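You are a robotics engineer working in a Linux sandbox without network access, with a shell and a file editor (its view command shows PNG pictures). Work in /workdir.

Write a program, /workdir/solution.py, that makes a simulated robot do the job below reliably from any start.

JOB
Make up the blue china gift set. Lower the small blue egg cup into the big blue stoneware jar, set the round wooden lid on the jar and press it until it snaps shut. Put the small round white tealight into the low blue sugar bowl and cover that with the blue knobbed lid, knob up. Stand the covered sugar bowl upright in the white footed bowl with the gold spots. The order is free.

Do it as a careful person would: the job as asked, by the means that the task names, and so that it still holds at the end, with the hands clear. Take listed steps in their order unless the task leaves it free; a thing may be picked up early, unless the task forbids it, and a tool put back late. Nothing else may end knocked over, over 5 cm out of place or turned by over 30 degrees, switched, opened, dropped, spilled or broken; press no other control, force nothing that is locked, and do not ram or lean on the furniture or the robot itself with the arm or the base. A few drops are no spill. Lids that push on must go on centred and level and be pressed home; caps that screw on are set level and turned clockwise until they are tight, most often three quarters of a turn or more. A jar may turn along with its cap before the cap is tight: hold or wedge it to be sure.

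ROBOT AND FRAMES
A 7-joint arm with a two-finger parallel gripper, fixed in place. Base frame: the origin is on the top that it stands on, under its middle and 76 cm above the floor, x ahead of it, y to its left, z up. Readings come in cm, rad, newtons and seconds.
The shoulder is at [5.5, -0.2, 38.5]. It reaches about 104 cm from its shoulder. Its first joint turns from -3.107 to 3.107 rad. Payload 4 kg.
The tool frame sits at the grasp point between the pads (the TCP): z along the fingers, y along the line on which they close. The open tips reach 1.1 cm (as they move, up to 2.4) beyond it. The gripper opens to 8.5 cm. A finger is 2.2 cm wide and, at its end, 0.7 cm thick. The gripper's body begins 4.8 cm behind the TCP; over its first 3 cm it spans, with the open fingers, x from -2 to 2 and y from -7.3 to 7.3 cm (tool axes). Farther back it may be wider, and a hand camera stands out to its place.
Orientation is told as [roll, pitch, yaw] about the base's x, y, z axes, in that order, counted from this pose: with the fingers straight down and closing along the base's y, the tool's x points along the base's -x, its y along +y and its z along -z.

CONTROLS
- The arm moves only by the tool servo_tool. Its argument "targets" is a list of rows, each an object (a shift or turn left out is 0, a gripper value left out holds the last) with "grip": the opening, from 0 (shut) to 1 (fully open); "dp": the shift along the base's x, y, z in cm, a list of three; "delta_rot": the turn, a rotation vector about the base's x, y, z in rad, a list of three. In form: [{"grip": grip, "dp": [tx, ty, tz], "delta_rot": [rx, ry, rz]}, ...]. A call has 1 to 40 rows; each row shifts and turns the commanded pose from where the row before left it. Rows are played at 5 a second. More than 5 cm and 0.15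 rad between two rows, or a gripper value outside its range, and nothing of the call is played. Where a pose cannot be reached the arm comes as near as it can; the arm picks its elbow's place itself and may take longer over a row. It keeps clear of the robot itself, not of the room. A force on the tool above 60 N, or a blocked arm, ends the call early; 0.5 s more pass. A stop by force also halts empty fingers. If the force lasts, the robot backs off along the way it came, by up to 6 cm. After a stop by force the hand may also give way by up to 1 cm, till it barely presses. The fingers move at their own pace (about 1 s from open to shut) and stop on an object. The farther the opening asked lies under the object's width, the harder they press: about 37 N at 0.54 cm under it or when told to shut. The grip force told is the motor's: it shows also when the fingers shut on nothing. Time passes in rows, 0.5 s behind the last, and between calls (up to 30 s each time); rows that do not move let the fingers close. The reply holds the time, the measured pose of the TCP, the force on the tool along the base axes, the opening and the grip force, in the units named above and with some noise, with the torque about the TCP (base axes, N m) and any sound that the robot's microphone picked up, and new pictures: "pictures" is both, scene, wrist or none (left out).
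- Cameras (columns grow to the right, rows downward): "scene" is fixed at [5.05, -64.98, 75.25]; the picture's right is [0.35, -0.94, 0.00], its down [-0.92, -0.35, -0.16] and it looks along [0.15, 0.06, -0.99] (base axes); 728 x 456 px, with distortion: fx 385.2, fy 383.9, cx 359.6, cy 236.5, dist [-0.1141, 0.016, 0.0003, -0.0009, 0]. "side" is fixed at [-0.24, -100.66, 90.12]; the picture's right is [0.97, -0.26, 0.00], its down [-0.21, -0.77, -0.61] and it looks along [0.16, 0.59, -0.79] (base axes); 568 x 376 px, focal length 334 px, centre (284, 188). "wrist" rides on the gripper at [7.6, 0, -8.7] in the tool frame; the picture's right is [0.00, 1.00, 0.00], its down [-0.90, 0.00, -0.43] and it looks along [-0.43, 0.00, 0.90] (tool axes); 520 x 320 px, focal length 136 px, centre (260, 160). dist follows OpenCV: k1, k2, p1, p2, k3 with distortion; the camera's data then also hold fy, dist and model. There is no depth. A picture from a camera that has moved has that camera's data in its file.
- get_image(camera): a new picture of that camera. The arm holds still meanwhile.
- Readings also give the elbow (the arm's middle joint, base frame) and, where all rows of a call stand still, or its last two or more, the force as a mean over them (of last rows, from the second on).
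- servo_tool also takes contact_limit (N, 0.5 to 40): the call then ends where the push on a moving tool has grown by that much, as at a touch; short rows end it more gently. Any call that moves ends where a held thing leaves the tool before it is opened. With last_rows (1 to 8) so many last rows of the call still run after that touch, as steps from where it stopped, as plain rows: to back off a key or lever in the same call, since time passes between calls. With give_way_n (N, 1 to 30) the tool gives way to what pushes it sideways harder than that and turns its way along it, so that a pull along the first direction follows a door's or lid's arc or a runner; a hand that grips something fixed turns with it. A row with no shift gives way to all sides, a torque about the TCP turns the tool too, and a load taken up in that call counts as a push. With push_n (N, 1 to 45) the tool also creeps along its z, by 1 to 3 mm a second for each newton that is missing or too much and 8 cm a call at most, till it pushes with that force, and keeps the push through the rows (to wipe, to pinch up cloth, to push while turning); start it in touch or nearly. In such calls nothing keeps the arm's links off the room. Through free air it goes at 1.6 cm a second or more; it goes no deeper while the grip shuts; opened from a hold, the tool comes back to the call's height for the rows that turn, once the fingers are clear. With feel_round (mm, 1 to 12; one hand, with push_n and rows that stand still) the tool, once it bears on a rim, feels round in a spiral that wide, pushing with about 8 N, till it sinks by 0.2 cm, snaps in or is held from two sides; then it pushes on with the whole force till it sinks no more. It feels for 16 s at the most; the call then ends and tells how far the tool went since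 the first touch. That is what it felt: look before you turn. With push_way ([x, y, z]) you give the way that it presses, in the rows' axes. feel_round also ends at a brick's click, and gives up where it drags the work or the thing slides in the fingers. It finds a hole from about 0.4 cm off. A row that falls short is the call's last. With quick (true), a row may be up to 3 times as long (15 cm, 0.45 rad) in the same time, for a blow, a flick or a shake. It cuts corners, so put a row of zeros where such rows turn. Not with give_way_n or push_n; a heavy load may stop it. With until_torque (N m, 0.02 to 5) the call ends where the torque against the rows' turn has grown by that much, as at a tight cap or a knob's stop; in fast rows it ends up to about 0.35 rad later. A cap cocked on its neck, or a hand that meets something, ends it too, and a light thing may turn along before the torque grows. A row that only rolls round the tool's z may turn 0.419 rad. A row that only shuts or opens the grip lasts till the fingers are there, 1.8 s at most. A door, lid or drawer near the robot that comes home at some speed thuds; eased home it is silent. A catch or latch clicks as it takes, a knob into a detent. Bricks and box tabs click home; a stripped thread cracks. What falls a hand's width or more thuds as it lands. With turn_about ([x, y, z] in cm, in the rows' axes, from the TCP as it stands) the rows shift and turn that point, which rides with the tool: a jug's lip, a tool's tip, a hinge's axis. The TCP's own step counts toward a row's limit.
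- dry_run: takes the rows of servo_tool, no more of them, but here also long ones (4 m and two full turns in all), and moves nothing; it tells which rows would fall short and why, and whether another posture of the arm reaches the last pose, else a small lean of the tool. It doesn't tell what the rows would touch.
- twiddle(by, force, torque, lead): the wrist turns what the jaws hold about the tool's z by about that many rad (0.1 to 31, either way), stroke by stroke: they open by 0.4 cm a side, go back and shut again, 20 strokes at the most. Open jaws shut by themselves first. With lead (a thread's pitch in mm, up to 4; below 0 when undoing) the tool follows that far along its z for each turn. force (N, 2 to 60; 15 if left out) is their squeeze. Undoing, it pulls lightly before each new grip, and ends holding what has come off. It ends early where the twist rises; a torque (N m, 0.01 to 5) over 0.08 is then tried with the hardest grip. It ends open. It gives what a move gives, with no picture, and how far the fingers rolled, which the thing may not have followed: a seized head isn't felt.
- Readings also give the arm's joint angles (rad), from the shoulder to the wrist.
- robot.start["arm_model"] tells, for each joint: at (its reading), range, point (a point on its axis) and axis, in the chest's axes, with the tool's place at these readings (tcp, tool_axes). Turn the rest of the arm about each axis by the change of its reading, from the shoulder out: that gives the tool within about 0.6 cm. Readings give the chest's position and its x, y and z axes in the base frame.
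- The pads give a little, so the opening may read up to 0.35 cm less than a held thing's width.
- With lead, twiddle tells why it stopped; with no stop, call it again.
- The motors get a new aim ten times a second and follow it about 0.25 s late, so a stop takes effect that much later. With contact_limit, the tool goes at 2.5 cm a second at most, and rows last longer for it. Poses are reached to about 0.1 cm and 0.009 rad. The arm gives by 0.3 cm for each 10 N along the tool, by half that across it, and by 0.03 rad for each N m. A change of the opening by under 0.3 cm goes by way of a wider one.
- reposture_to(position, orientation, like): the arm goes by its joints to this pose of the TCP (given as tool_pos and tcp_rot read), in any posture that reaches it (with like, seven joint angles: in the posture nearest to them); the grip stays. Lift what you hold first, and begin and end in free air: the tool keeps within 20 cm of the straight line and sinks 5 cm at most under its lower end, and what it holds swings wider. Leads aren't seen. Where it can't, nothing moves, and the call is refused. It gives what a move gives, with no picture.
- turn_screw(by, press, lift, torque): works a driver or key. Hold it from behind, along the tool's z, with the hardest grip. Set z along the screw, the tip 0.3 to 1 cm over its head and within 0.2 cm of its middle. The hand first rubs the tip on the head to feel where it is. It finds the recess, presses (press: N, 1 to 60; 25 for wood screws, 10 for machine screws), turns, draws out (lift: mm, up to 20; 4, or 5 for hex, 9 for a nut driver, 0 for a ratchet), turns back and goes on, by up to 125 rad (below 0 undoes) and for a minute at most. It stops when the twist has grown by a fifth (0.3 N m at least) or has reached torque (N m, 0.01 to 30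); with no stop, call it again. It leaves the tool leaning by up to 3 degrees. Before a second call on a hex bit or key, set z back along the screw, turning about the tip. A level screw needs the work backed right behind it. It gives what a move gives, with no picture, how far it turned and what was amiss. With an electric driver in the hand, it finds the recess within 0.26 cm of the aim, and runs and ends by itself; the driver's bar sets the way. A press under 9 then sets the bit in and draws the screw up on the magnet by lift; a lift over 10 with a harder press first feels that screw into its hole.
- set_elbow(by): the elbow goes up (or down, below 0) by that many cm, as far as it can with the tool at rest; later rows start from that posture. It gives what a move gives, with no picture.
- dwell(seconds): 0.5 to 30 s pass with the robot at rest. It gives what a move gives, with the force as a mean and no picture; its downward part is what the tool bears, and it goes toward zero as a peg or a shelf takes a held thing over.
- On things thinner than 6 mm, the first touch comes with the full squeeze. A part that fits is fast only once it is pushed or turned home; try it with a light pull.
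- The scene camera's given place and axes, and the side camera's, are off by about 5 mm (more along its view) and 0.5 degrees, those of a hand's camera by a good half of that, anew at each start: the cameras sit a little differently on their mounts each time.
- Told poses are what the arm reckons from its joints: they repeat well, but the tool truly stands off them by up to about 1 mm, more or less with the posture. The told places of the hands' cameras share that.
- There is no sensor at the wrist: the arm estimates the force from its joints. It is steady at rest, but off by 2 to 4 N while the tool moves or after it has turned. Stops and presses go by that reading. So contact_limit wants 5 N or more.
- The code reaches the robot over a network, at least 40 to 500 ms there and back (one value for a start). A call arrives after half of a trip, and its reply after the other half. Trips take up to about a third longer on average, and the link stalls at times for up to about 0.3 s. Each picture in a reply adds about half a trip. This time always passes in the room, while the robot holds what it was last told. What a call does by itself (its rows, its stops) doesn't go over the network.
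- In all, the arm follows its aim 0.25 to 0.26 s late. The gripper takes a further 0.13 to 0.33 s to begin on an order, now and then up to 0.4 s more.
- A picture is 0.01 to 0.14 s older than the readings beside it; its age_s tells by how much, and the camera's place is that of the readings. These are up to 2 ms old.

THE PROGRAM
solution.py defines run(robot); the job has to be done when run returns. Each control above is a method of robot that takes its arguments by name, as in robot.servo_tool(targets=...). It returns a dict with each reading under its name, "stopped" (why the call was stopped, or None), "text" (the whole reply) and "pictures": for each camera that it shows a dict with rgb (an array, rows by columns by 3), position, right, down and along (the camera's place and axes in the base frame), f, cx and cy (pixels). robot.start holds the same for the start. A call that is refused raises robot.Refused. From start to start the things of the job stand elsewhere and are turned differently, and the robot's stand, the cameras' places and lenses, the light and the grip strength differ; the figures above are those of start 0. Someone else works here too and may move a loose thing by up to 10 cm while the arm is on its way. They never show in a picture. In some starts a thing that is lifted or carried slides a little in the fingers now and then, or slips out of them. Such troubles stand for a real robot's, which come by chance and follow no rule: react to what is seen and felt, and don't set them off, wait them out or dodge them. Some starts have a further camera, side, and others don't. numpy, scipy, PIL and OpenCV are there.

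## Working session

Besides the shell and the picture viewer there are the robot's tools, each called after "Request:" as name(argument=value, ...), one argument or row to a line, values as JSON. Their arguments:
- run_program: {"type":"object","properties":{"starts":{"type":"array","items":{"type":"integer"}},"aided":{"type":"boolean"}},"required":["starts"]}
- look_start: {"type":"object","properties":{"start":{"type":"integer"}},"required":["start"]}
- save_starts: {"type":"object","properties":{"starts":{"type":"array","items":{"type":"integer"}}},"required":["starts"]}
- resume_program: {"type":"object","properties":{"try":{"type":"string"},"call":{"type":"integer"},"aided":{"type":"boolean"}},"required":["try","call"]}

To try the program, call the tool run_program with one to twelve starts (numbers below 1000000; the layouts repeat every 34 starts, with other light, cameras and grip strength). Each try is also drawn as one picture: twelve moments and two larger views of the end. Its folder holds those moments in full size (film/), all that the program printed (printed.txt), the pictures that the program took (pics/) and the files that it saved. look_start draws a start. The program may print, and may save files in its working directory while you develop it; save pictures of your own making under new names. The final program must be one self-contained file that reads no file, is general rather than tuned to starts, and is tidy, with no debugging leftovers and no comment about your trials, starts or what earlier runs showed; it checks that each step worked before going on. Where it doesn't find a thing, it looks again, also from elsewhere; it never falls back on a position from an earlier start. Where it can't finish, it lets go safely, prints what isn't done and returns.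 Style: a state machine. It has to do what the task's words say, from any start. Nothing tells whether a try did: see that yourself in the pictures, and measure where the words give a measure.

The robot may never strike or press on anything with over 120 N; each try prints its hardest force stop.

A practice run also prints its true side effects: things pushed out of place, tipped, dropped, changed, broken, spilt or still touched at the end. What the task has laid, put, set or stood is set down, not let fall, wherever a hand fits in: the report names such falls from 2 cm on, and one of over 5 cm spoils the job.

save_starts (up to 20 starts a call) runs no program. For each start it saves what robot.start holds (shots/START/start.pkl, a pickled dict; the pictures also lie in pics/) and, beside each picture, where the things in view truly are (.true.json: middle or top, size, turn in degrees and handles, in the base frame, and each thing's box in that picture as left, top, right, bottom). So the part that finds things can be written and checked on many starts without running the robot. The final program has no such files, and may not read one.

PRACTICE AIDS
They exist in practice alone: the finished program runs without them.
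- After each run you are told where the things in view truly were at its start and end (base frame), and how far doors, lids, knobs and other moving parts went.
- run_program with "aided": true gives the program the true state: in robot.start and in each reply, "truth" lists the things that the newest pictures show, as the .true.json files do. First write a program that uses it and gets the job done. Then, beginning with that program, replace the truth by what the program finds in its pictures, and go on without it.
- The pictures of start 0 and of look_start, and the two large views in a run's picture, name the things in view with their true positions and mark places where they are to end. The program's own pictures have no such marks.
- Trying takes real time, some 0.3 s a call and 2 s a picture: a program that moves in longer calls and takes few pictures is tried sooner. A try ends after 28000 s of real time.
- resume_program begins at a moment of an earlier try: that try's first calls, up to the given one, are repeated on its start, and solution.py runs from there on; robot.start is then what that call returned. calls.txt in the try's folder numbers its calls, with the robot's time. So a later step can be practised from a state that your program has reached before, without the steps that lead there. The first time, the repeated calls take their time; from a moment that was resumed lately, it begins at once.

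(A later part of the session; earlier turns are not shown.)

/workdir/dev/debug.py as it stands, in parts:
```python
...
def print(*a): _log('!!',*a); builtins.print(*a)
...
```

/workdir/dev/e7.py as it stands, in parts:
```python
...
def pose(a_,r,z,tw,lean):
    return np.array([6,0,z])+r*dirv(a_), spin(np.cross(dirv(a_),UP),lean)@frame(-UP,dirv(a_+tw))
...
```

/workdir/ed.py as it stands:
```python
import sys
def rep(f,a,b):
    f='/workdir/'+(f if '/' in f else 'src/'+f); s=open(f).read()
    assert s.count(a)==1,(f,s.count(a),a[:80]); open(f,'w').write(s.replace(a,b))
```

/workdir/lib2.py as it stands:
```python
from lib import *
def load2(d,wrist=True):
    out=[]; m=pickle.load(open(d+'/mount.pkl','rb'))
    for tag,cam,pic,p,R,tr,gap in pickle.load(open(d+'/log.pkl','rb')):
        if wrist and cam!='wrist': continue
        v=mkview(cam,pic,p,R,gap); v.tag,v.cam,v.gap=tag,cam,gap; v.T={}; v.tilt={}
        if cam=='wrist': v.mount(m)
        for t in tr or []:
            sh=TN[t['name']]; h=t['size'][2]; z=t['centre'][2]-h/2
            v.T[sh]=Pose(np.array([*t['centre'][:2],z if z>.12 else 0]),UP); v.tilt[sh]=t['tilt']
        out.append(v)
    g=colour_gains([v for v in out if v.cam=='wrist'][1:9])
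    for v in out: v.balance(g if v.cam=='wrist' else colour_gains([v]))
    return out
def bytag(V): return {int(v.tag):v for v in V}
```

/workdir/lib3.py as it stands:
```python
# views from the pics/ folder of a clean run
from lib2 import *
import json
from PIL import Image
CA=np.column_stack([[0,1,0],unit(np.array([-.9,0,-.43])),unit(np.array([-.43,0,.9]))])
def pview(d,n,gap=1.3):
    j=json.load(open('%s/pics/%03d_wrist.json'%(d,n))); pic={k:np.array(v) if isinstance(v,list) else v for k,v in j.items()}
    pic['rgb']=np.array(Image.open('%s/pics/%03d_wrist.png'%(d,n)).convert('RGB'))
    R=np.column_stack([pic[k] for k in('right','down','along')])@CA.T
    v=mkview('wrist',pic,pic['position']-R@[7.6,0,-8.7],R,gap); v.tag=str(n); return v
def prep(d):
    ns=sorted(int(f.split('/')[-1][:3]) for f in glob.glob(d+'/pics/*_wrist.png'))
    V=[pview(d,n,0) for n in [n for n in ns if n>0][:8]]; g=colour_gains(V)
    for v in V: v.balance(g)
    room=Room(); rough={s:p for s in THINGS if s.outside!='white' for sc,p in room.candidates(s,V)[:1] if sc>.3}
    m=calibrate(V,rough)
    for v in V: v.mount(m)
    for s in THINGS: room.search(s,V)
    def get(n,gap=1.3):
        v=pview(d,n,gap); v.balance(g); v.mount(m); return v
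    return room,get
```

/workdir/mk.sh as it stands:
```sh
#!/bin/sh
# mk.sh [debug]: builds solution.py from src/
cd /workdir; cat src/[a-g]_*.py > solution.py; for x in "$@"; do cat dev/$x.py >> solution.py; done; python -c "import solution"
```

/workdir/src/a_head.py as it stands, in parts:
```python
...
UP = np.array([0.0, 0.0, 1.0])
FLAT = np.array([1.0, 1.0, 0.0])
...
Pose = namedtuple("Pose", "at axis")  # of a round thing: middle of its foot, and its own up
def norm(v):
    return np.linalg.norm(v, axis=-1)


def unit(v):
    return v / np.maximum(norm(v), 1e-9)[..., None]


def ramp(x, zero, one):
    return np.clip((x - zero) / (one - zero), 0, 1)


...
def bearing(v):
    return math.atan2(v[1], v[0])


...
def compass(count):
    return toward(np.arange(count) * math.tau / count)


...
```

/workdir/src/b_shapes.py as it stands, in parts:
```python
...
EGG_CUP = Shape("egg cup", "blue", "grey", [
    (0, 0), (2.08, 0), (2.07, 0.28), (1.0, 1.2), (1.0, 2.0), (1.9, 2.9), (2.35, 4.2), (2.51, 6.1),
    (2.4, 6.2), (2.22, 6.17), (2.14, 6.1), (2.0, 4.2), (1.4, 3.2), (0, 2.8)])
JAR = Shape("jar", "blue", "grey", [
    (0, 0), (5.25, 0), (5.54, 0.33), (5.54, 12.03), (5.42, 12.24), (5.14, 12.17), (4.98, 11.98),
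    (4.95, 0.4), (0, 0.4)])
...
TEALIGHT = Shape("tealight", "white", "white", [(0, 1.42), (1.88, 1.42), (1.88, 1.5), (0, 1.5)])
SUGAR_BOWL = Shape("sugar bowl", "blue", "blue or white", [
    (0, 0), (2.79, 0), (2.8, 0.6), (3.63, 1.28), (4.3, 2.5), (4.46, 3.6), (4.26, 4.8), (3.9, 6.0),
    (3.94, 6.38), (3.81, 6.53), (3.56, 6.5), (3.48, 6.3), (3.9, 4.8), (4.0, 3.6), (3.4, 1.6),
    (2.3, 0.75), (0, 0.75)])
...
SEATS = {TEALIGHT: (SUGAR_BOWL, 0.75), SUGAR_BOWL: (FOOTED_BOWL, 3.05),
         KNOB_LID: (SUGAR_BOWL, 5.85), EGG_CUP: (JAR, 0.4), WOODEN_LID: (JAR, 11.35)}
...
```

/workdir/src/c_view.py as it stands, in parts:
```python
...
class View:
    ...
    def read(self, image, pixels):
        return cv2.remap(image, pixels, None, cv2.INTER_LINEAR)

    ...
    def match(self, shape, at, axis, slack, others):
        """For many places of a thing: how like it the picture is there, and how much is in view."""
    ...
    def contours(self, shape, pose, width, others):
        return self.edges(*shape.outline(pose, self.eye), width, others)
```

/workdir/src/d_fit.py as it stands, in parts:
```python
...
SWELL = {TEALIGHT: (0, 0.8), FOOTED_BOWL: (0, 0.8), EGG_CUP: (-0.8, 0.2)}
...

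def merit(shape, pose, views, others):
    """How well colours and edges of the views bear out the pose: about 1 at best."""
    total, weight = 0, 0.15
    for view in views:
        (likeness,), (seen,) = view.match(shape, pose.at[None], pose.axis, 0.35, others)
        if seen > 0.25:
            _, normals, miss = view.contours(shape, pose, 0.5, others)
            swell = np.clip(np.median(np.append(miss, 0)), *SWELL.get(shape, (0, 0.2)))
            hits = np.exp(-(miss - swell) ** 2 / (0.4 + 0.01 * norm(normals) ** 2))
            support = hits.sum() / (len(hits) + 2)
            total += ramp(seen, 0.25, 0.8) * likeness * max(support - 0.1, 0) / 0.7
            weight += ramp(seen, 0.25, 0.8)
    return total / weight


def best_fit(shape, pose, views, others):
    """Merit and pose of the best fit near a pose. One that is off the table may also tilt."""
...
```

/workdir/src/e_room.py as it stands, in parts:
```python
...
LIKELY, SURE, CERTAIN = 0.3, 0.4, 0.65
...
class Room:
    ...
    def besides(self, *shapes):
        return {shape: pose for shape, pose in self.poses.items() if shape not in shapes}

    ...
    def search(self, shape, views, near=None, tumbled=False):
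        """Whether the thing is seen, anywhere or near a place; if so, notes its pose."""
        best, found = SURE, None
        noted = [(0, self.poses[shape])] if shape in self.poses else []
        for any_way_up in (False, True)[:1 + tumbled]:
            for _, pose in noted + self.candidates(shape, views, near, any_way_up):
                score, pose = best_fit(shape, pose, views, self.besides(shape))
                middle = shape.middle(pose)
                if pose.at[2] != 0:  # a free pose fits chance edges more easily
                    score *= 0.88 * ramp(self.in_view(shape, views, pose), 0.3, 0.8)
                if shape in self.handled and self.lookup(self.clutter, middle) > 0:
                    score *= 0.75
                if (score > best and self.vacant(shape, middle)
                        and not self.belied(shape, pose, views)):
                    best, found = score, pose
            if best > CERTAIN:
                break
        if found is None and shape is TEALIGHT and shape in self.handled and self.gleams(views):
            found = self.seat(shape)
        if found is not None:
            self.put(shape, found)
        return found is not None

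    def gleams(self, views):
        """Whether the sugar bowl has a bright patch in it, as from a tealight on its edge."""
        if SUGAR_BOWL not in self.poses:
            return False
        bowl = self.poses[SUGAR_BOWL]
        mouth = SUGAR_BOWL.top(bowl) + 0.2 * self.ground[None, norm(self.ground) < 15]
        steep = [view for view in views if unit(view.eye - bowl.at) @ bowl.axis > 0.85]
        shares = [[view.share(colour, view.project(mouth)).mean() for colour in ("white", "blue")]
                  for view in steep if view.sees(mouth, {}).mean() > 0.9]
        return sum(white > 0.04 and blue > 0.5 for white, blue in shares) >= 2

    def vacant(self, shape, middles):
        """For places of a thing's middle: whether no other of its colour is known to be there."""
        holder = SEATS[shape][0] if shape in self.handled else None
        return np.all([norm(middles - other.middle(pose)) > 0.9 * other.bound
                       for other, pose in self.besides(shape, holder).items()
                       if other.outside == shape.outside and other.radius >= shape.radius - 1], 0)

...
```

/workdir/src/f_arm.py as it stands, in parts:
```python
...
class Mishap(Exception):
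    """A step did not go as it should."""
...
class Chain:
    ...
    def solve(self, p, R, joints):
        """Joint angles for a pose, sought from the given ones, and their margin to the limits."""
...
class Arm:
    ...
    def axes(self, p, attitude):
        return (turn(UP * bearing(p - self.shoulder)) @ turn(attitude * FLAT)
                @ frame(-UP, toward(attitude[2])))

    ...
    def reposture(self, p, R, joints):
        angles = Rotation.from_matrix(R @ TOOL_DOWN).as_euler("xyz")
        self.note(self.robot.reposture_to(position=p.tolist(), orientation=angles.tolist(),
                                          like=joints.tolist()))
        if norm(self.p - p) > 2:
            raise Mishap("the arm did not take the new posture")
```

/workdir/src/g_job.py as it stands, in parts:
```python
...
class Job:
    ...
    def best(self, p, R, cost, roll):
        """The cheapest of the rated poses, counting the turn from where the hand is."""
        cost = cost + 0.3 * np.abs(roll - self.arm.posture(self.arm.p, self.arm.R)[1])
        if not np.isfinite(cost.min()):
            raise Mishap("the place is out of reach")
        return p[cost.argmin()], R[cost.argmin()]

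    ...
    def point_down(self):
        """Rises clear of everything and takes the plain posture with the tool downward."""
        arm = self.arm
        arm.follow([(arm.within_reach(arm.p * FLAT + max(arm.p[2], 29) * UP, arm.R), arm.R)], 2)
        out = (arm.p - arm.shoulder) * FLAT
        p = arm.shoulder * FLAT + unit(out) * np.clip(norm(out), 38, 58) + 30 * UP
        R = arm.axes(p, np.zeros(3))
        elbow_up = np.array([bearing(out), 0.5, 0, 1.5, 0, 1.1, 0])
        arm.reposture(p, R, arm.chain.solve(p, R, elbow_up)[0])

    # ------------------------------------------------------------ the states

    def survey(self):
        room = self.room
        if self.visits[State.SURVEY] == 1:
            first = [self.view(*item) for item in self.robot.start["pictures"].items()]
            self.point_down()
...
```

```bash
cd /workdir && cat src/f_arm.py; cat src/a_head.py | head -60
```

```text
# ---------------------------------------------------------------- the arm

HAND = 30.95                    # from the wrist's middle to the TCP
UPPER_ARM, FOREARM = 42.1, 31.4
NEAREST, FARTHEST = 26.2, 72.2  # of the wrist from the shoulder
CAMERA = np.array([7.6, 0, -8.7])
FULL_GAP = 8.5


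class Mishap(Exception):
    """A step did not go as it should."""


def hand_points(gap):
    """Points on the outside of the hand and wrist, in tool axes."""
    t, g = tip_reach(gap), gap / 2
    fingers = np.array([(1.1, g, t), (1.1, g + 0.7, t), (0.8, g + 1.4, t - 1.5),
                        (1.9, g + 1, t - 4.2), (1.4, g + 3, t - 4.6), (1.4, g / 2 + 4.9, t - 7),
                        (1.4, 6.7, t - 9.2), (2, 0, -4.8)])
    half = np.vstack([fingers, fingers * [-1, 1, 1], (-5, 1.8, -8), (-5, 1.8, -12),
                      (6.5, 2.2, -8), (9.7, 2.2, -8), (9.7, 2.2, -11.5)])
    wrist = [compass(8) * r - UP * z
             for r, z in ((3.9, 8), (4.8, 14), (4.8, 20), (4.8, 26), (5.5, 32))]
    return np.vstack([half, half * [1, -1, 1], *wrist])


class Chain:
    """The arm's joints, from the model that the robot tells."""

    def __init__(self, start):
        model = start["arm_model"]
        chest, axes = np.array(start["chest position"]), np.array(start["chest axes"])
        self.at, self.range = np.array(model["at"]), np.array(model["range"])
        self.points = np.array(model["point"]) @ axes + chest
        self.axes = np.array(model["axis"]) @ axes
        self.tcp = np.array(model["tcp"]) @ axes + chest
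        self.tool = Rotation.from_matrix((np.array(model["tool_axes"]) @ axes).T).as_matrix()
        self.shoulder = np.append(self.points[0, :2], self.points[1, 2])

    def forward(self, joints):
        R, shift = np.eye(3), np.zeros(3)
        points, axes = np.empty((2, 7, 3))
        for i in range(7):
            points[i], axes[i] = R @ self.points[i] + shift, R @ self.axes[i]
            R = R @ turn(self.axes[i] * (joints[i] - self.at[i]))
            shift = points[i] - R @ self.points[i]
        return R @ self.tcp + shift, R @ self.tool, points, axes

    def solve(self, p, R, joints):
        """Joint angles for a pose, sought from the given ones, and their margin to the limits."""
        middle, half = self.range.mean(1), np.ptp(self.range, axis=1) / 2
        for ease in [0.15] * 50 + [0] * 6:
            at, axes_now, points, axes = self.forward(joints)
            miss = np.append((p - at) / 30, rotvec(R @ axes_now.T))
            J = np.vstack([np.cross(axes, at - points).T / 30, axes.T])
            inverse = J.T @ np.linalg.inv(J @ J.T + 1e-3 * np.eye(6))
            wish = -2 * ((joints - middle) / half) ** 7
            wish[2] -= 0.3 * joints[2]
            step = inverse @ miss + ease * (np.eye(7) - inverse @ J) @ wish
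            joints = np.clip(joints + step / max(1, np.abs(step).max() / 0.4), *self.range.T)
        return joints, (half - np.abs(joints - middle)).min() if norm(miss) < 0.01 else -1


class Arm:
    """Moves the tool. A pose of it is the TCP's place p and the tool's axes R."""

    def __init__(self, robot):
        self.robot = robot
        self.chain = Chain(robot.start)
        self.shoulder = self.chain.shoulder
        self.snapped = False  # a lid was heard to snap shut, and not to pop open since
        self.note(robot.start)

    def note(self, reply):
        self.reply = reply
        self.p = np.array(reply["tool_pos"], float)
        self.R = Rotation.from_euler("xyz", reply["tcp_rot"]).as_matrix() @ TOOL_DOWN
        self.gap = float(np.clip(reply["finger_gap"], 0, FULL_GAP))
        self.force = np.array(reply["ft_force"], float)
        self.joints = np.array(reply["joint angles"], float)
        sounds = str(reply.get("heard"))
        if "snap" in sounds or "pop" in sounds:
            self.snapped = sounds.rfind("snap") > sounds.rfind("pop")

    def lost_hold(self):
        return "left the tool" in (self.reply.get("stopped") or "")

    def wrist(self, p, R):
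        return p - HAND * R[..., 2] - self.shoulder

    def posture(self, p, R):
        """With the elbow up: whether poses are in reach, and how far the hand is rolled."""
        wrist = self.wrist(p, R)
        span, ahead = norm(wrist), unit(wrist)
        cos = (span ** 2 + FOREARM ** 2 - UPPER_ARM ** 2) / (2 * span * FOREARM)
        cos = np.clip(cos, -1, 1)[..., None]
        forearm = cos * ahead - np.sqrt(1 - cos ** 2) * unit(UP - ahead * ahead[..., 2:])
        x, y, z = np.einsum("...i,...ij->j...", forearm, R)
        roll = np.arctan2(y, x)
        return (span > NEAREST) & (span < FARTHEST) & (z > -0.35) & (np.abs(roll) < 2.65), roll

    def within_reach(self, p, R):
        """The place, drawn level toward or from the shoulder as far as the arm needs."""
        wrist = self.wrist(p, R)
        least, most = np.sqrt(np.maximum(np.square([NEAREST, FARTHEST]) - wrist[2] ** 2, 0))
        return p + unit(wrist * FLAT) * (np.clip(norm(wrist[:2]), least, most) - norm(wrist[:2]))

    def attitude(self, p, R):
        """How a downward tool leans (two numbers) and is rolled, seen from the shoulder."""
        R = turn(-UP * bearing(p - self.shoulder)) @ R
        lean = align(-UP, R[:, 2])
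        return rotvec(lean) + UP * bearing(lean.T @ R[:, 0])

    def axes(self, p, attitude):
        return (turn(UP * bearing(p - self.shoulder)) @ turn(attitude * FLAT)
                @ frame(-UP, toward(attitude[2])))

    def arc(self, p):
        """Points from the TCP to p that go round the shoulder."""
        a, b = (self.p - self.shoulder) * FLAT, (p - self.shoulder) * FLAT
        polar = np.linspace((bearing(a), norm(a)), (bearing(b), norm(b)), int(norm(b - a)) + 20)
        return self.shoulder * FLAT + toward(polar[:, 0]) * polar[:, 1:]

    def rows(self, path, step):
        """Rows of even pace along poses, from where the tool stands."""
        places = np.array([self.p] + [p for p, _ in path])
        turns = Rotation.from_matrix([self.R] + [R for _, R in path])
        pace = np.maximum(norm(np.diff(places, axis=0)) / step,
                          (turns[1:] * turns[:-1].inv()).magnitude() / min(0.14, 0.03 + step / 20))
        time = np.append(0, np.cumsum(pace + 1e-6))
        ticks = np.linspace(0, time[-1], math.ceil(time[-1]) + 1)
        places = np.column_stack([np.interp(ticks, time, x) for x in places.T])
        turns = Slerp(time, turns)(ticks)
        return [{"dp": dp.tolist(), "delta_rot": dr.tolist()} for dp, dr in
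                zip(np.diff(places, axis=0), (turns[1:] * turns[:-1].inv()).as_rotvec())]

    def follow(self, path, step=3.5, gap=None, **options):
        """Whether the tool went along the poses without being stopped."""
        rows = self.rows(path, step)
        if gap is not None:
            rows[0]["grip"] = gap / FULL_GAP
        for first in range(0, len(rows), 40):
            self.note(self.robot.servo_tool(targets=rows[first:first + 40], **options))
            if self.reply["stopped"]:
                return False
        return True

    def move(self, p, R=None, step=1.5, gap=None):
        """A straight move through free air."""
        path = [(p, self.R if R is None else R)]
        if not self.follow(path, step, gap) and self.lost_hold():
            self.follow(path, step, gap)
        if norm(self.p - p) > 1.5:
            raise Mishap("the arm did not get where it was sent")

    def creep(self, p, R=None, step=0.5, slack=0.0, limit=6, via=()):
        """Feels its way toward p and gives how far short of it something stopped it, or None.

        The force reading is noisy, so a stop sooner than slack before p is tried again."""
        path = [(place, self.R if R is None else R) for place in (*via, p)]
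        for _ in range(8):
            before = self.p
            if self.follow(path, step, contact_limit=limit):
                if norm(self.p - p) > 1.5:
                    raise Mishap("the arm did not get where it was sent")
                return None
            if self.lost_hold() or norm(self.p - p) < slack or norm(self.p - before) < 0.15:
                break
            step, path = min(step, 0.3), path[-1:]
        return norm(self.p - p)

    def grip(self, gap):
        self.note(self.robot.servo_tool(targets=[{"grip": min(gap / FULL_GAP, 1)}]))

    def reposture(self, p, R, joints):
        angles = Rotation.from_matrix(R @ TOOL_DOWN).as_euler("xyz")
        self.note(self.robot.reposture_to(position=p.tolist(), orientation=angles.tolist(),
                                          like=joints.tolist()))
        if norm(self.p - p) > 2:
            raise Mishap("the arm did not take the new posture")

"""Makes up the blue china gift set.

The things are found by fitting models of their shapes to the camera pictures.
A state machine (class Job) then picks the next step from what it sees, does
it, and looks whether it worked. Lengths are in cm, angles in rad.
"""
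import math
from collections import Counter, namedtuple
from enum import Enum, auto
from itertools import cycle, product

import cv2
import numpy as np
from scipy import ndimage, sparse
from scipy.sparse.csgraph import dijkstra
from scipy.spatial.transform import Rotation, Slerp

# ---------------------------------------------------------------- geometry

UP = np.array([0.0, 0.0, 1.0])
FLAT = np.array([1.0, 1.0, 0.0])
TOOL_DOWN = np.diag([-1.0, 1.0, -1.0])

Pose = namedtuple("Pose", "at axis")  # of a round thing: middle of its foot, and its own up


def norm(v):
    return np.linalg.norm(v, axis=-1)


def unit(v):
    return v / np.maximum(norm(v), 1e-9)[..., None]


def ramp(x, zero, one):
    return np.clip((x - zero) / (one - zero), 0, 1)


def wrap(angle):
    return (angle + math.pi) % math.tau - math.pi


def bearing(v):
    return math.atan2(v[1], v[0])


def toward(angle):
    return np.stack([np.cos(angle), np.sin(angle), np.zeros_like(angle)], -1)


def compass(count):
    return toward(np.arange(count) * math.tau / count)


def between(a, b):
    return math.atan2(norm(np.cross(a, b)), a @ b)


def turn(vector):
    return cv2.Rodrigues(np.asarray(vector, float))[0]
```

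```bash
cd /workdir && cat > t21.py <<'EOF'
# egg cup in the jar: scores where it is, and best scores in an empty jar
from lib2 import *
import re,sys
def support(shape,pose,views,others):
    tot=w=0
    for v in views:
        (l,),(s,)=v.match(shape,pose.at[None],pose.axis,.35,others)
        if s>.25:
            _,n,miss=v.contours(shape,pose,.5,others)
            sw=np.clip(np.median(np.append(miss,0)),*SWELL.get(shape,(0,.2)))
            h=np.exp(-(miss-sw)**2/(.4+.01*norm(n)**2))
            tot+=ramp(s,.25,.8)*h.sum()/(len(h)+2); w+=ramp(s,.25,.8)
    return tot/(w+.15)
def scan(vs,jar):
    o={JAR:jar}; best=(0,0,None)
    for off in [np.zeros(3),*(1.7*compass(6))]:
        m,p=best_fit(EGG_CUP,Pose(jar.at+off+.4*UP,UP),vs,o)
        if m>best[0] and norm((p.at-jar.at)[:2])<3 and abs(p.at[2]-.4)<1: best=(m,support(EGG_CUP,p,vs,o),p)
    return best
for d in sorted(sum([glob.glob(a) for a in sys.argv[1:]],[])):
    try: V=bytag(load2(d))
    except Exception as e: continue
    state=None; pos=[]; neg=[]
    for l in open(d+'/log.txt'):
        m=re.match(r'== (\w+) (.*) cpu',l)
        if m: state,thing=m.groups()
        m=re.match(r'   pic (\d+) wrist',l)
        if m:
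            v=V[int(m.group(1))]
            if JAR not in v.T: continue
            if state=='CHECK' and thing=='egg cup': pos.append(v)
            elif not pos and thing!='egg cup' and v.match(EGG_CUP,(v.T[JAR].at+.4*UP)[None],UP,.35,{JAR:v.T[JAR]})[1][0]>.6: neg.append(v)
    out=d[5:]
    if len(pos)>=3:
        m,s,p=scan(pos[:3],pos[0].T[JAR]); out+=' pos %.2f sup %.2f off %.1f'%(m,s,norm((p.at-pos[0].T[JAR].at)[:2]) if p else -1)
    if neg:
        m,s,p=scan(neg[:3],neg[0].T[JAR]); out+=' | neg(%d) %.2f sup %.2f'%(len(neg),m,s)
    print(out,flush=True)
EOF
(timeout 560 python t21.py 'runs/018*' 'runs/019*' > o1.txt &  timeout 560 python t21.py 'runs/020*' 'runs/024*' 'runs/026*' > o2.txt; wait); cat o1.txt o2.txt
```

```text
018_start10 pos 0.70 sup 0.70 off 2.0 | neg(3) 0.20 sup 0.43
018_start11 | neg(17) 0.16 sup 0.45
018_start12 pos 0.61 sup 0.66 off 1.7 | neg(3) 0.13 sup 0.41
018_start2 pos 0.47 sup 0.66 off 2.6 | neg(1) 0.20 sup 0.42
018_start4 pos 0.64 sup 0.70 off 1.9
018_start5 pos 0.54 sup 0.70 off 2.1 | neg(2) 0.16 sup 0.49
018_start6 pos 0.50 sup 0.72 off 2.0
018_start7 pos 0.63 sup 0.68 off 1.8
018_start8 pos 0.54 sup 0.67 off 2.0
018_start9 pos 0.56 sup 0.70 off 1.6 | neg(3) 0.14 sup 0.40
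019_start13 pos 0.54 sup 0.63 off 3.0 | neg(3) 0.15 sup 0.41
019_start14 pos 0.60 sup 0.69 off 1.8 | neg(1) 0.26 sup 0.45
019_start15 pos 0.50 sup 0.65 off 2.5 | neg(3) 0.19 sup 0.47
019_start16 pos 0.60 sup 0.71 off 1.9 | neg(1) 0.21 sup 0.45
019_start17 pos 0.54 sup 0.67 off 2.2 | neg(5) 0.12 sup 0.38
019_start18 pos 0.49 sup 0.69 off 2.1 | neg(1) 0.23 sup 0.44
019_start19 pos 0.71 sup 0.69 off 1.7 | neg(1) 0.21 sup 0.44
019_start20 pos 0.56 sup 0.67 off 2.8 | neg(3) 0.15 sup 0.35
019_start21 pos 0.17 sup 0.33 off 2.3 | neg(2) 0.13 sup 0.44
019_start22 pos 0.60 sup 0.68 off 2.5 | neg(3) 0.17 sup 0.41
020_start16 pos 0.64 sup 0.68 off 1.4 | neg(1) 0.19 sup 0.39
020_start18 pos 0.52 sup 0.70 off 2.7 | neg(1) 0.30 sup 0.39
020_start21 pos 0.60 sup 0.68 off 3.0 | neg(2) 0.14 sup 0.48
020_start23 pos 0.53 sup 0.69 off 1.9 | neg(2) 0.18 sup 0.44
020_start24 pos 0.58 sup 0.69 off 2.4 | neg(2) 0.10 sup 0.33
020_start25 pos 0.59 sup 0.66 off 1.7 | neg(3) 0.14 sup 0.45
020_start26 pos 0.53 sup 0.67 off 1.9 | neg(2) 0.18 sup 0.44
020_start29 pos 0.65 sup 0.69 off 1.7
020_start31 pos 0.58 sup 0.65 off 1.5 | neg(2) 0.22 sup 0.39
020_start32 pos 0.42 sup 0.63 off 2.0 | neg(1) 0.20 sup 0.42
020_start33 pos 0.63 sup 0.66 off 2.8 | neg(3) 0.18 sup 0.45
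024_start40 pos 0.50 sup 0.69 off 2.0
024_start41 pos 0.63 sup 0.67 off 1.8
024_start42 pos 0.63 sup 0.73 off 2.1 | neg(1) 0.19 sup 0.36
024_start43 pos 0.62 sup 0.69 off 2.1 | neg(3) 0.15 sup 0.44
024_start44 pos 0.66 sup 0.68 off 1.9 | neg(3) 0.14 sup 0.42
024_start45 pos 0.61 sup 0.67 off 2.0 | neg(7) 0.17 sup 0.42
024_start46 pos 0.69 sup 0.65 off 2.8
024_start47 pos 0.61 sup 0.70 off 1.9 | neg(3) 0.17 sup 0.43
024_start48 pos 0.67 sup 0.69 off 1.6 | neg(1) 0.20 sup 0.45
024_start49 pos 0.56 sup 0.70 off 2.7 | neg(3) 0.18 sup 0.44
026_start55 pos 0.20 sup 0.39 off 2.2 | neg(2) 0.16 sup 0.44
026_start60 pos 0.62 sup 0.70 off 1.9 | neg(1) 0.21 sup 0.38
```

```bash
cd /workdir && grep -A14 "CHECK egg" runs/026_start55/log.txt | head -30; grep -A14 "CHECK egg" runs/019_start21/log.txt | head -30; cat > t22.py <<'EOF'
from lib3 import *
import sys; sys.argv=sys.argv[:1]
exec(open('t21.py').read())
np.set_printoptions(precision=2,suppress=True)
room,get=prep('runs/025_start60'); room.handled={EGG_CUP}
for ns in ((187,189,191),(302,304,306),(309,311,313)):
    vs=[get(n) for n in ns]; print(ns,scan(vs,room.poses[JAR]))
EOF
python t22.py; grep -n -B12 -A6 "found no way\|refused" runs/025_start55/calls.txt | head -40; cat runs/025_start55/printed.txt
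```

```text
== CHECK egg cup cpu 24
     #114 servo 3  t 242.2 [41.52, -26.47, 21.51] F [2.5, 1.2, -0.6] gap 1.27  
   pic 47 wrist
     #116 servo 3  t 243.9 [50.02, -29.54, 21.52] F [0.7, 2.3, -0.2] gap 1.27  
   pic 48 wrist
     #118 servo 5  t 246.0 [35.71, -29.9, 21.57] F [2.2, 0.3, 0.8] gap 1.27  
   pic 49 wrist
   follow_up unseen ['footed bowl'] stale []
   confirm True merit 0.86 view 1.00 jar [ 41.57 -34.12   6.12] tilt 0.0 | err [-0.13  0.08  0.02] true tilt 0
   confirm True merit 0.54 view 1.00 egg cup [ 44.11 -34.13   3.  ] tilt 12.1 | err [ 0.41 -0.03 -0.5 ] true tilt 0
   misfit [ 3.18 -0.44 12.06]
== CHOOSE egg cup cpu 25
== SLIDE wooden lid cpu 25
     #120 servo 10  t 250.0 [39.84, -0.89, 11.74] F [0.0, 2.1, 1.2] gap 4.2  
   pic 50 wrist
== CHECK egg cup cpu 24
     #91 servo 3  t 226.7 [38.78, -27.36, 21.64] F [0.9, -1.6, 1.2] gap 1.27  
   pic 38 wrist
     #93 servo 3  t 228.9 [47.01, -27.08, 21.5] F [-1.0, -0.4, 0.0] gap 1.27  
   pic 39 wrist
     #95 servo 4  t 231.2 [34.27, -32.74, 21.57] F [1.2, -1.1, -0.3] gap 1.27  
   pic 40 wrist
   follow_up unseen ['wooden lid', 'footed bowl'] stale []
   confirm True merit 0.76 view 1.00 jar [ 41.76 -34.26   6.12] tilt 0.0 | err [ 0.06 -0.06  0.02] true tilt 0
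   confirm True merit 0.49 view 1.00 egg cup [ 44.25 -33.74   3.08] tilt 12.8 | err [ 0.65 -0.04 -0.42] true tilt 0
   misfit [ 3.22 -0.34 12.82]
== CHOOSE egg cup cpu 25
== SLIDE wooden lid cpu 25
     #97 servo 10  t 235.4 [32.76, -3.78, 11.79] F [-0.3, -0.8, 0.8] gap 4.2  
   pic 41 wrist
(187, 189, 191) (np.float64(0.16259335954521895), np.float64(0.3920679387211803), Pose(at=array([47.41,  5.37,  0.45]), axis=array([ 0.09, -0.03,  1.  ])))
(302, 304, 306) (np.float64(0.3382813406328948), np.float64(0.6181762527852869), Pose(at=array([45.68,  3.17,  0.36]), axis=array([0.02, 0.02, 1.  ])))
(309, 311, 313) (np.float64(0.4107181270875844), np.float64(0.6221146146038424), Pose(at=array([45.65,  3.17,  0.34]), axis=array([0.02, 0.02, 1.  ])))
lay: it found no way there; nothing moved
The gift set is made up.
```

```bash
cd /workdir && cat > e_tmp.py <<'EOF'
from ed import rep
rep('d_fit.py','''def merit(shape, pose, views, others):
    """How well colours and edges of the views bear out the pose: about 1 at best."""''',
'''def merit(shape, pose, views, others, colours=True):
    """How well colours and edges of the views bear out the pose: about 1 at best."""''')
rep('d_fit.py','''            support = hits.sum() / (len(hits) + 2)
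            total += ramp(seen, 0.25, 0.8) * likeness * max(support - 0.1, 0) / 0.7
''','''            support = max(hits.sum() / (len(hits) + 2) - 0.1, 0) / 0.7
            total += ramp(seen, 0.25, 0.8) * support * (likeness if colours else 1)
''')
rep('e_room.py','''        if found is None and shape is TEALIGHT and shape in self.handled and self.gleams(views):
            found = self.seat(shape)
''','''        if found is None and shape in self.handled and SEATS[shape][0] in self.poses:
            if shape is TEALIGHT and self.gleams(views):
                found = self.seat(shape)
            elif shape is EGG_CUP:
                found = self.outlined(views)
''')
rep('e_room.py','''        if SUGAR_BOWL not in self.poses:
            return False
        bowl = self.poses[SUGAR_BOWL]
''','''        bowl = self.poses[SUGAR_BOWL]
''')
rep('e_room.py','''    def vacant(self, shape, middles):''','''    def outlined(self, views):
        """The egg cup's pose if its edges show in the jar, where it is grey on grey; else None."""
        seat, others = self.seat(EGG_CUP), self.besides(EGG_CUP)
        fits = [best_fit(EGG_CUP, Pose(seat.at + shift, UP), views, others)
                for shift in 1.7 * compass(6)]
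        _, pose = max(fits, key=lambda f: f[0])
        return pose if merit(EGG_CUP, pose, views, others, colours=False) > CERTAIN else None

    def vacant(self, shape, middles):''')
rep('g_job.py','''        p = arm.shoulder * FLAT + unit(out) * np.clip(norm(out), 38, 58) + 30 * UP
        R = arm.axes(p, np.zeros(3))
        elbow_up = np.array([bearing(out), 0.5, 0, 1.5, 0, 1.1, 0])
        arm.reposture(p, R, arm.chain.solve(p, R, elbow_up)[0])
''','''        elbow_up = np.array([bearing(out), 0.5, 0, 1.5, 0, 1.1, 0])
        for reach, height in (np.clip(norm(out), 38, 58), 30), (48, 34), (54, 32):
            p = arm.shoulder * FLAT + unit(out) * reach + height * UP
            R = arm.axes(p, np.zeros(3))
            with suppress(self.robot.Refused):
                arm.reposture(p, R, arm.chain.solve(p, R, elbow_up)[0])
                return
        raise Mishap("the arm finds no way to its plain posture")
''')
rep('a_head.py','from enum import','from contextlib import suppress\nfrom enum import')
EOF
python e_tmp.py && ./mk.sh && cat lib.py | head -20 && cat > t23.py <<'EOF'
from lib3 import *
np.set_printoptions(precision=2,suppress=True)
room,get=prep('runs/025_start60'); room.handled={EGG_CUP}
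d='runs/025_start60'
ns=sorted(int(f.split('/')[-1][:3]) for f in glob.glob(d+'/pics/*_wrist.png')); ns=[n for n in ns if n>180]
for i in range(len(ns)-2):
    vs=[get(n) for n in ns[i:i+3]]
    seat,o=room.seat(EGG_CUP),room.besides(EGG_CUP)
    _,p=max((best_fit(EGG_CUP,Pose(seat.at+s,UP),vs,o) for s in 1.7*compass(6)),key=lambda f:f[0])
    print(ns[i],'%.2f'%merit(EGG_CUP,p,vs,o,colours=False),end='; ',flush=True)
EOF
python t23.py
```

```text
import glob,pickle,time
for f in sorted(glob.glob('/workdir/src/[a-e]_*.py')): exec(compile(open(f).read(),f,'exec'))
from mont import mont
TN={'blue egg cup':EGG_CUP,'stoneware jar':JAR,'lid':WOODEN_LID,'tealight':TEALIGHT,'sugar bowl':SUGAR_BOWL,'sugar bowl lid':KNOB_LID,'footed bowl':FOOTED_BOWL}
def rot_of(rpy): return Rotation.from_euler('xyz', rpy).as_matrix() @ TOOL_DOWN
def mkview(cam,pic,p,R,gap):
    v=View(pic,(p,R) if cam=='wrist' else None)
    if cam=='wrist':
        for h in hand_hulls(gap): v.cover(p+h@R.T)
    return v
def load(d):
    out=[];T={}
    for tag,cam,pic,p,R,tr,gap in pickle.load(open(d+'/log.pkl','rb')):
        T=dict(T)
        for t in tr or []:
            if t['name'] in TN: T[TN[t['name']]]=Pose(np.array([*t['centre'][:2],t['foot_top_z'][0]]),UP)
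        v=mkview(cam,pic,p,R,gap); v.tag,v.T,v.cam=tag,T,cam; out.append(v)
    return out
def zoom(v,sh,pose,n=300,others={},found=True):
    c=sh.middle(pose); a=unit(c-v.eye); D=norm(c-v.eye); half=sh.bound*1.12
187 0.43; 189 0.42; 191 0.38; 194 0.42; 196 0.47; 198 0.50; 201 0.43; 203 0.36; 205 0.37; 208 0.51; 210 0.47; 212 0.51; 215 0.24; 217 0.41; 219 0.41; 221 0.50; 223 0.54; 225 0.54; 229 0.00; 231 0.44; 233 0.46; 236 0.45; 238 0.46; 240 0.43; 243 0.00; 245 0.00; 247 0.52; 249 0.53; 251 0.50; 253 0.55; 257 0.45; 259 0.50; 261 0.52; 264 0.37; 266 0.00; 268 0.00; 270 0.05; 281 0.54; 283 0.41; 285 0.47; 288 0.32; 295 0.59; 302 0.75; 304 0.78; 306 0.77; 309 0.75; 311 0.81; 313 0.70; 315 0.58; 317 0.50; 319 0.70; 322 0.70; 324 0.77; 326 0.76; 328 0.80; 330 0.65; 332 0.59; 335 0.00; 337 0.55; 339 0.48; 341 0.65; 343 0.81; 345 0.75; 349 0.77; 351 0.69; 353 0.47; 355 0.00; 357 0.00; 359 0.00; 362 0.16; 364 0.16; 366 0.54; 368 0.55; 370 0.86; 372 0.78; 376 0.75; 378 0.77; 380 0.75; 382 0.71; 384 0.71; 386 0.74; 391 0.74; 393 0.61; 395 0.52; 397 0.00; 399 0.52; 401 0.80; 403 0.76; 405 0.39; 407 0.48; 411 0.00; 413 0.89; 415 0.80; 417 0.72; 419 0.60; 421 0.46; 423 0.55; 426 0.55; 428 0.77; 430 0.77; 432 0.95; 434 0.87; 438 0.80; 440 0.82; 442 0.80; 444 0.70; 
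```

```bash
cd /workdir && ./mk.sh && python -c "import solution" && awk 'length>100' solution.py | wc -l && wc -l solution.py && grep -n "truth\|pickle\|open(" solution.py; cp -r src bak/src_027; cp solution.py bak/solution_027.py
```

```text
0
1793 solution.py
```

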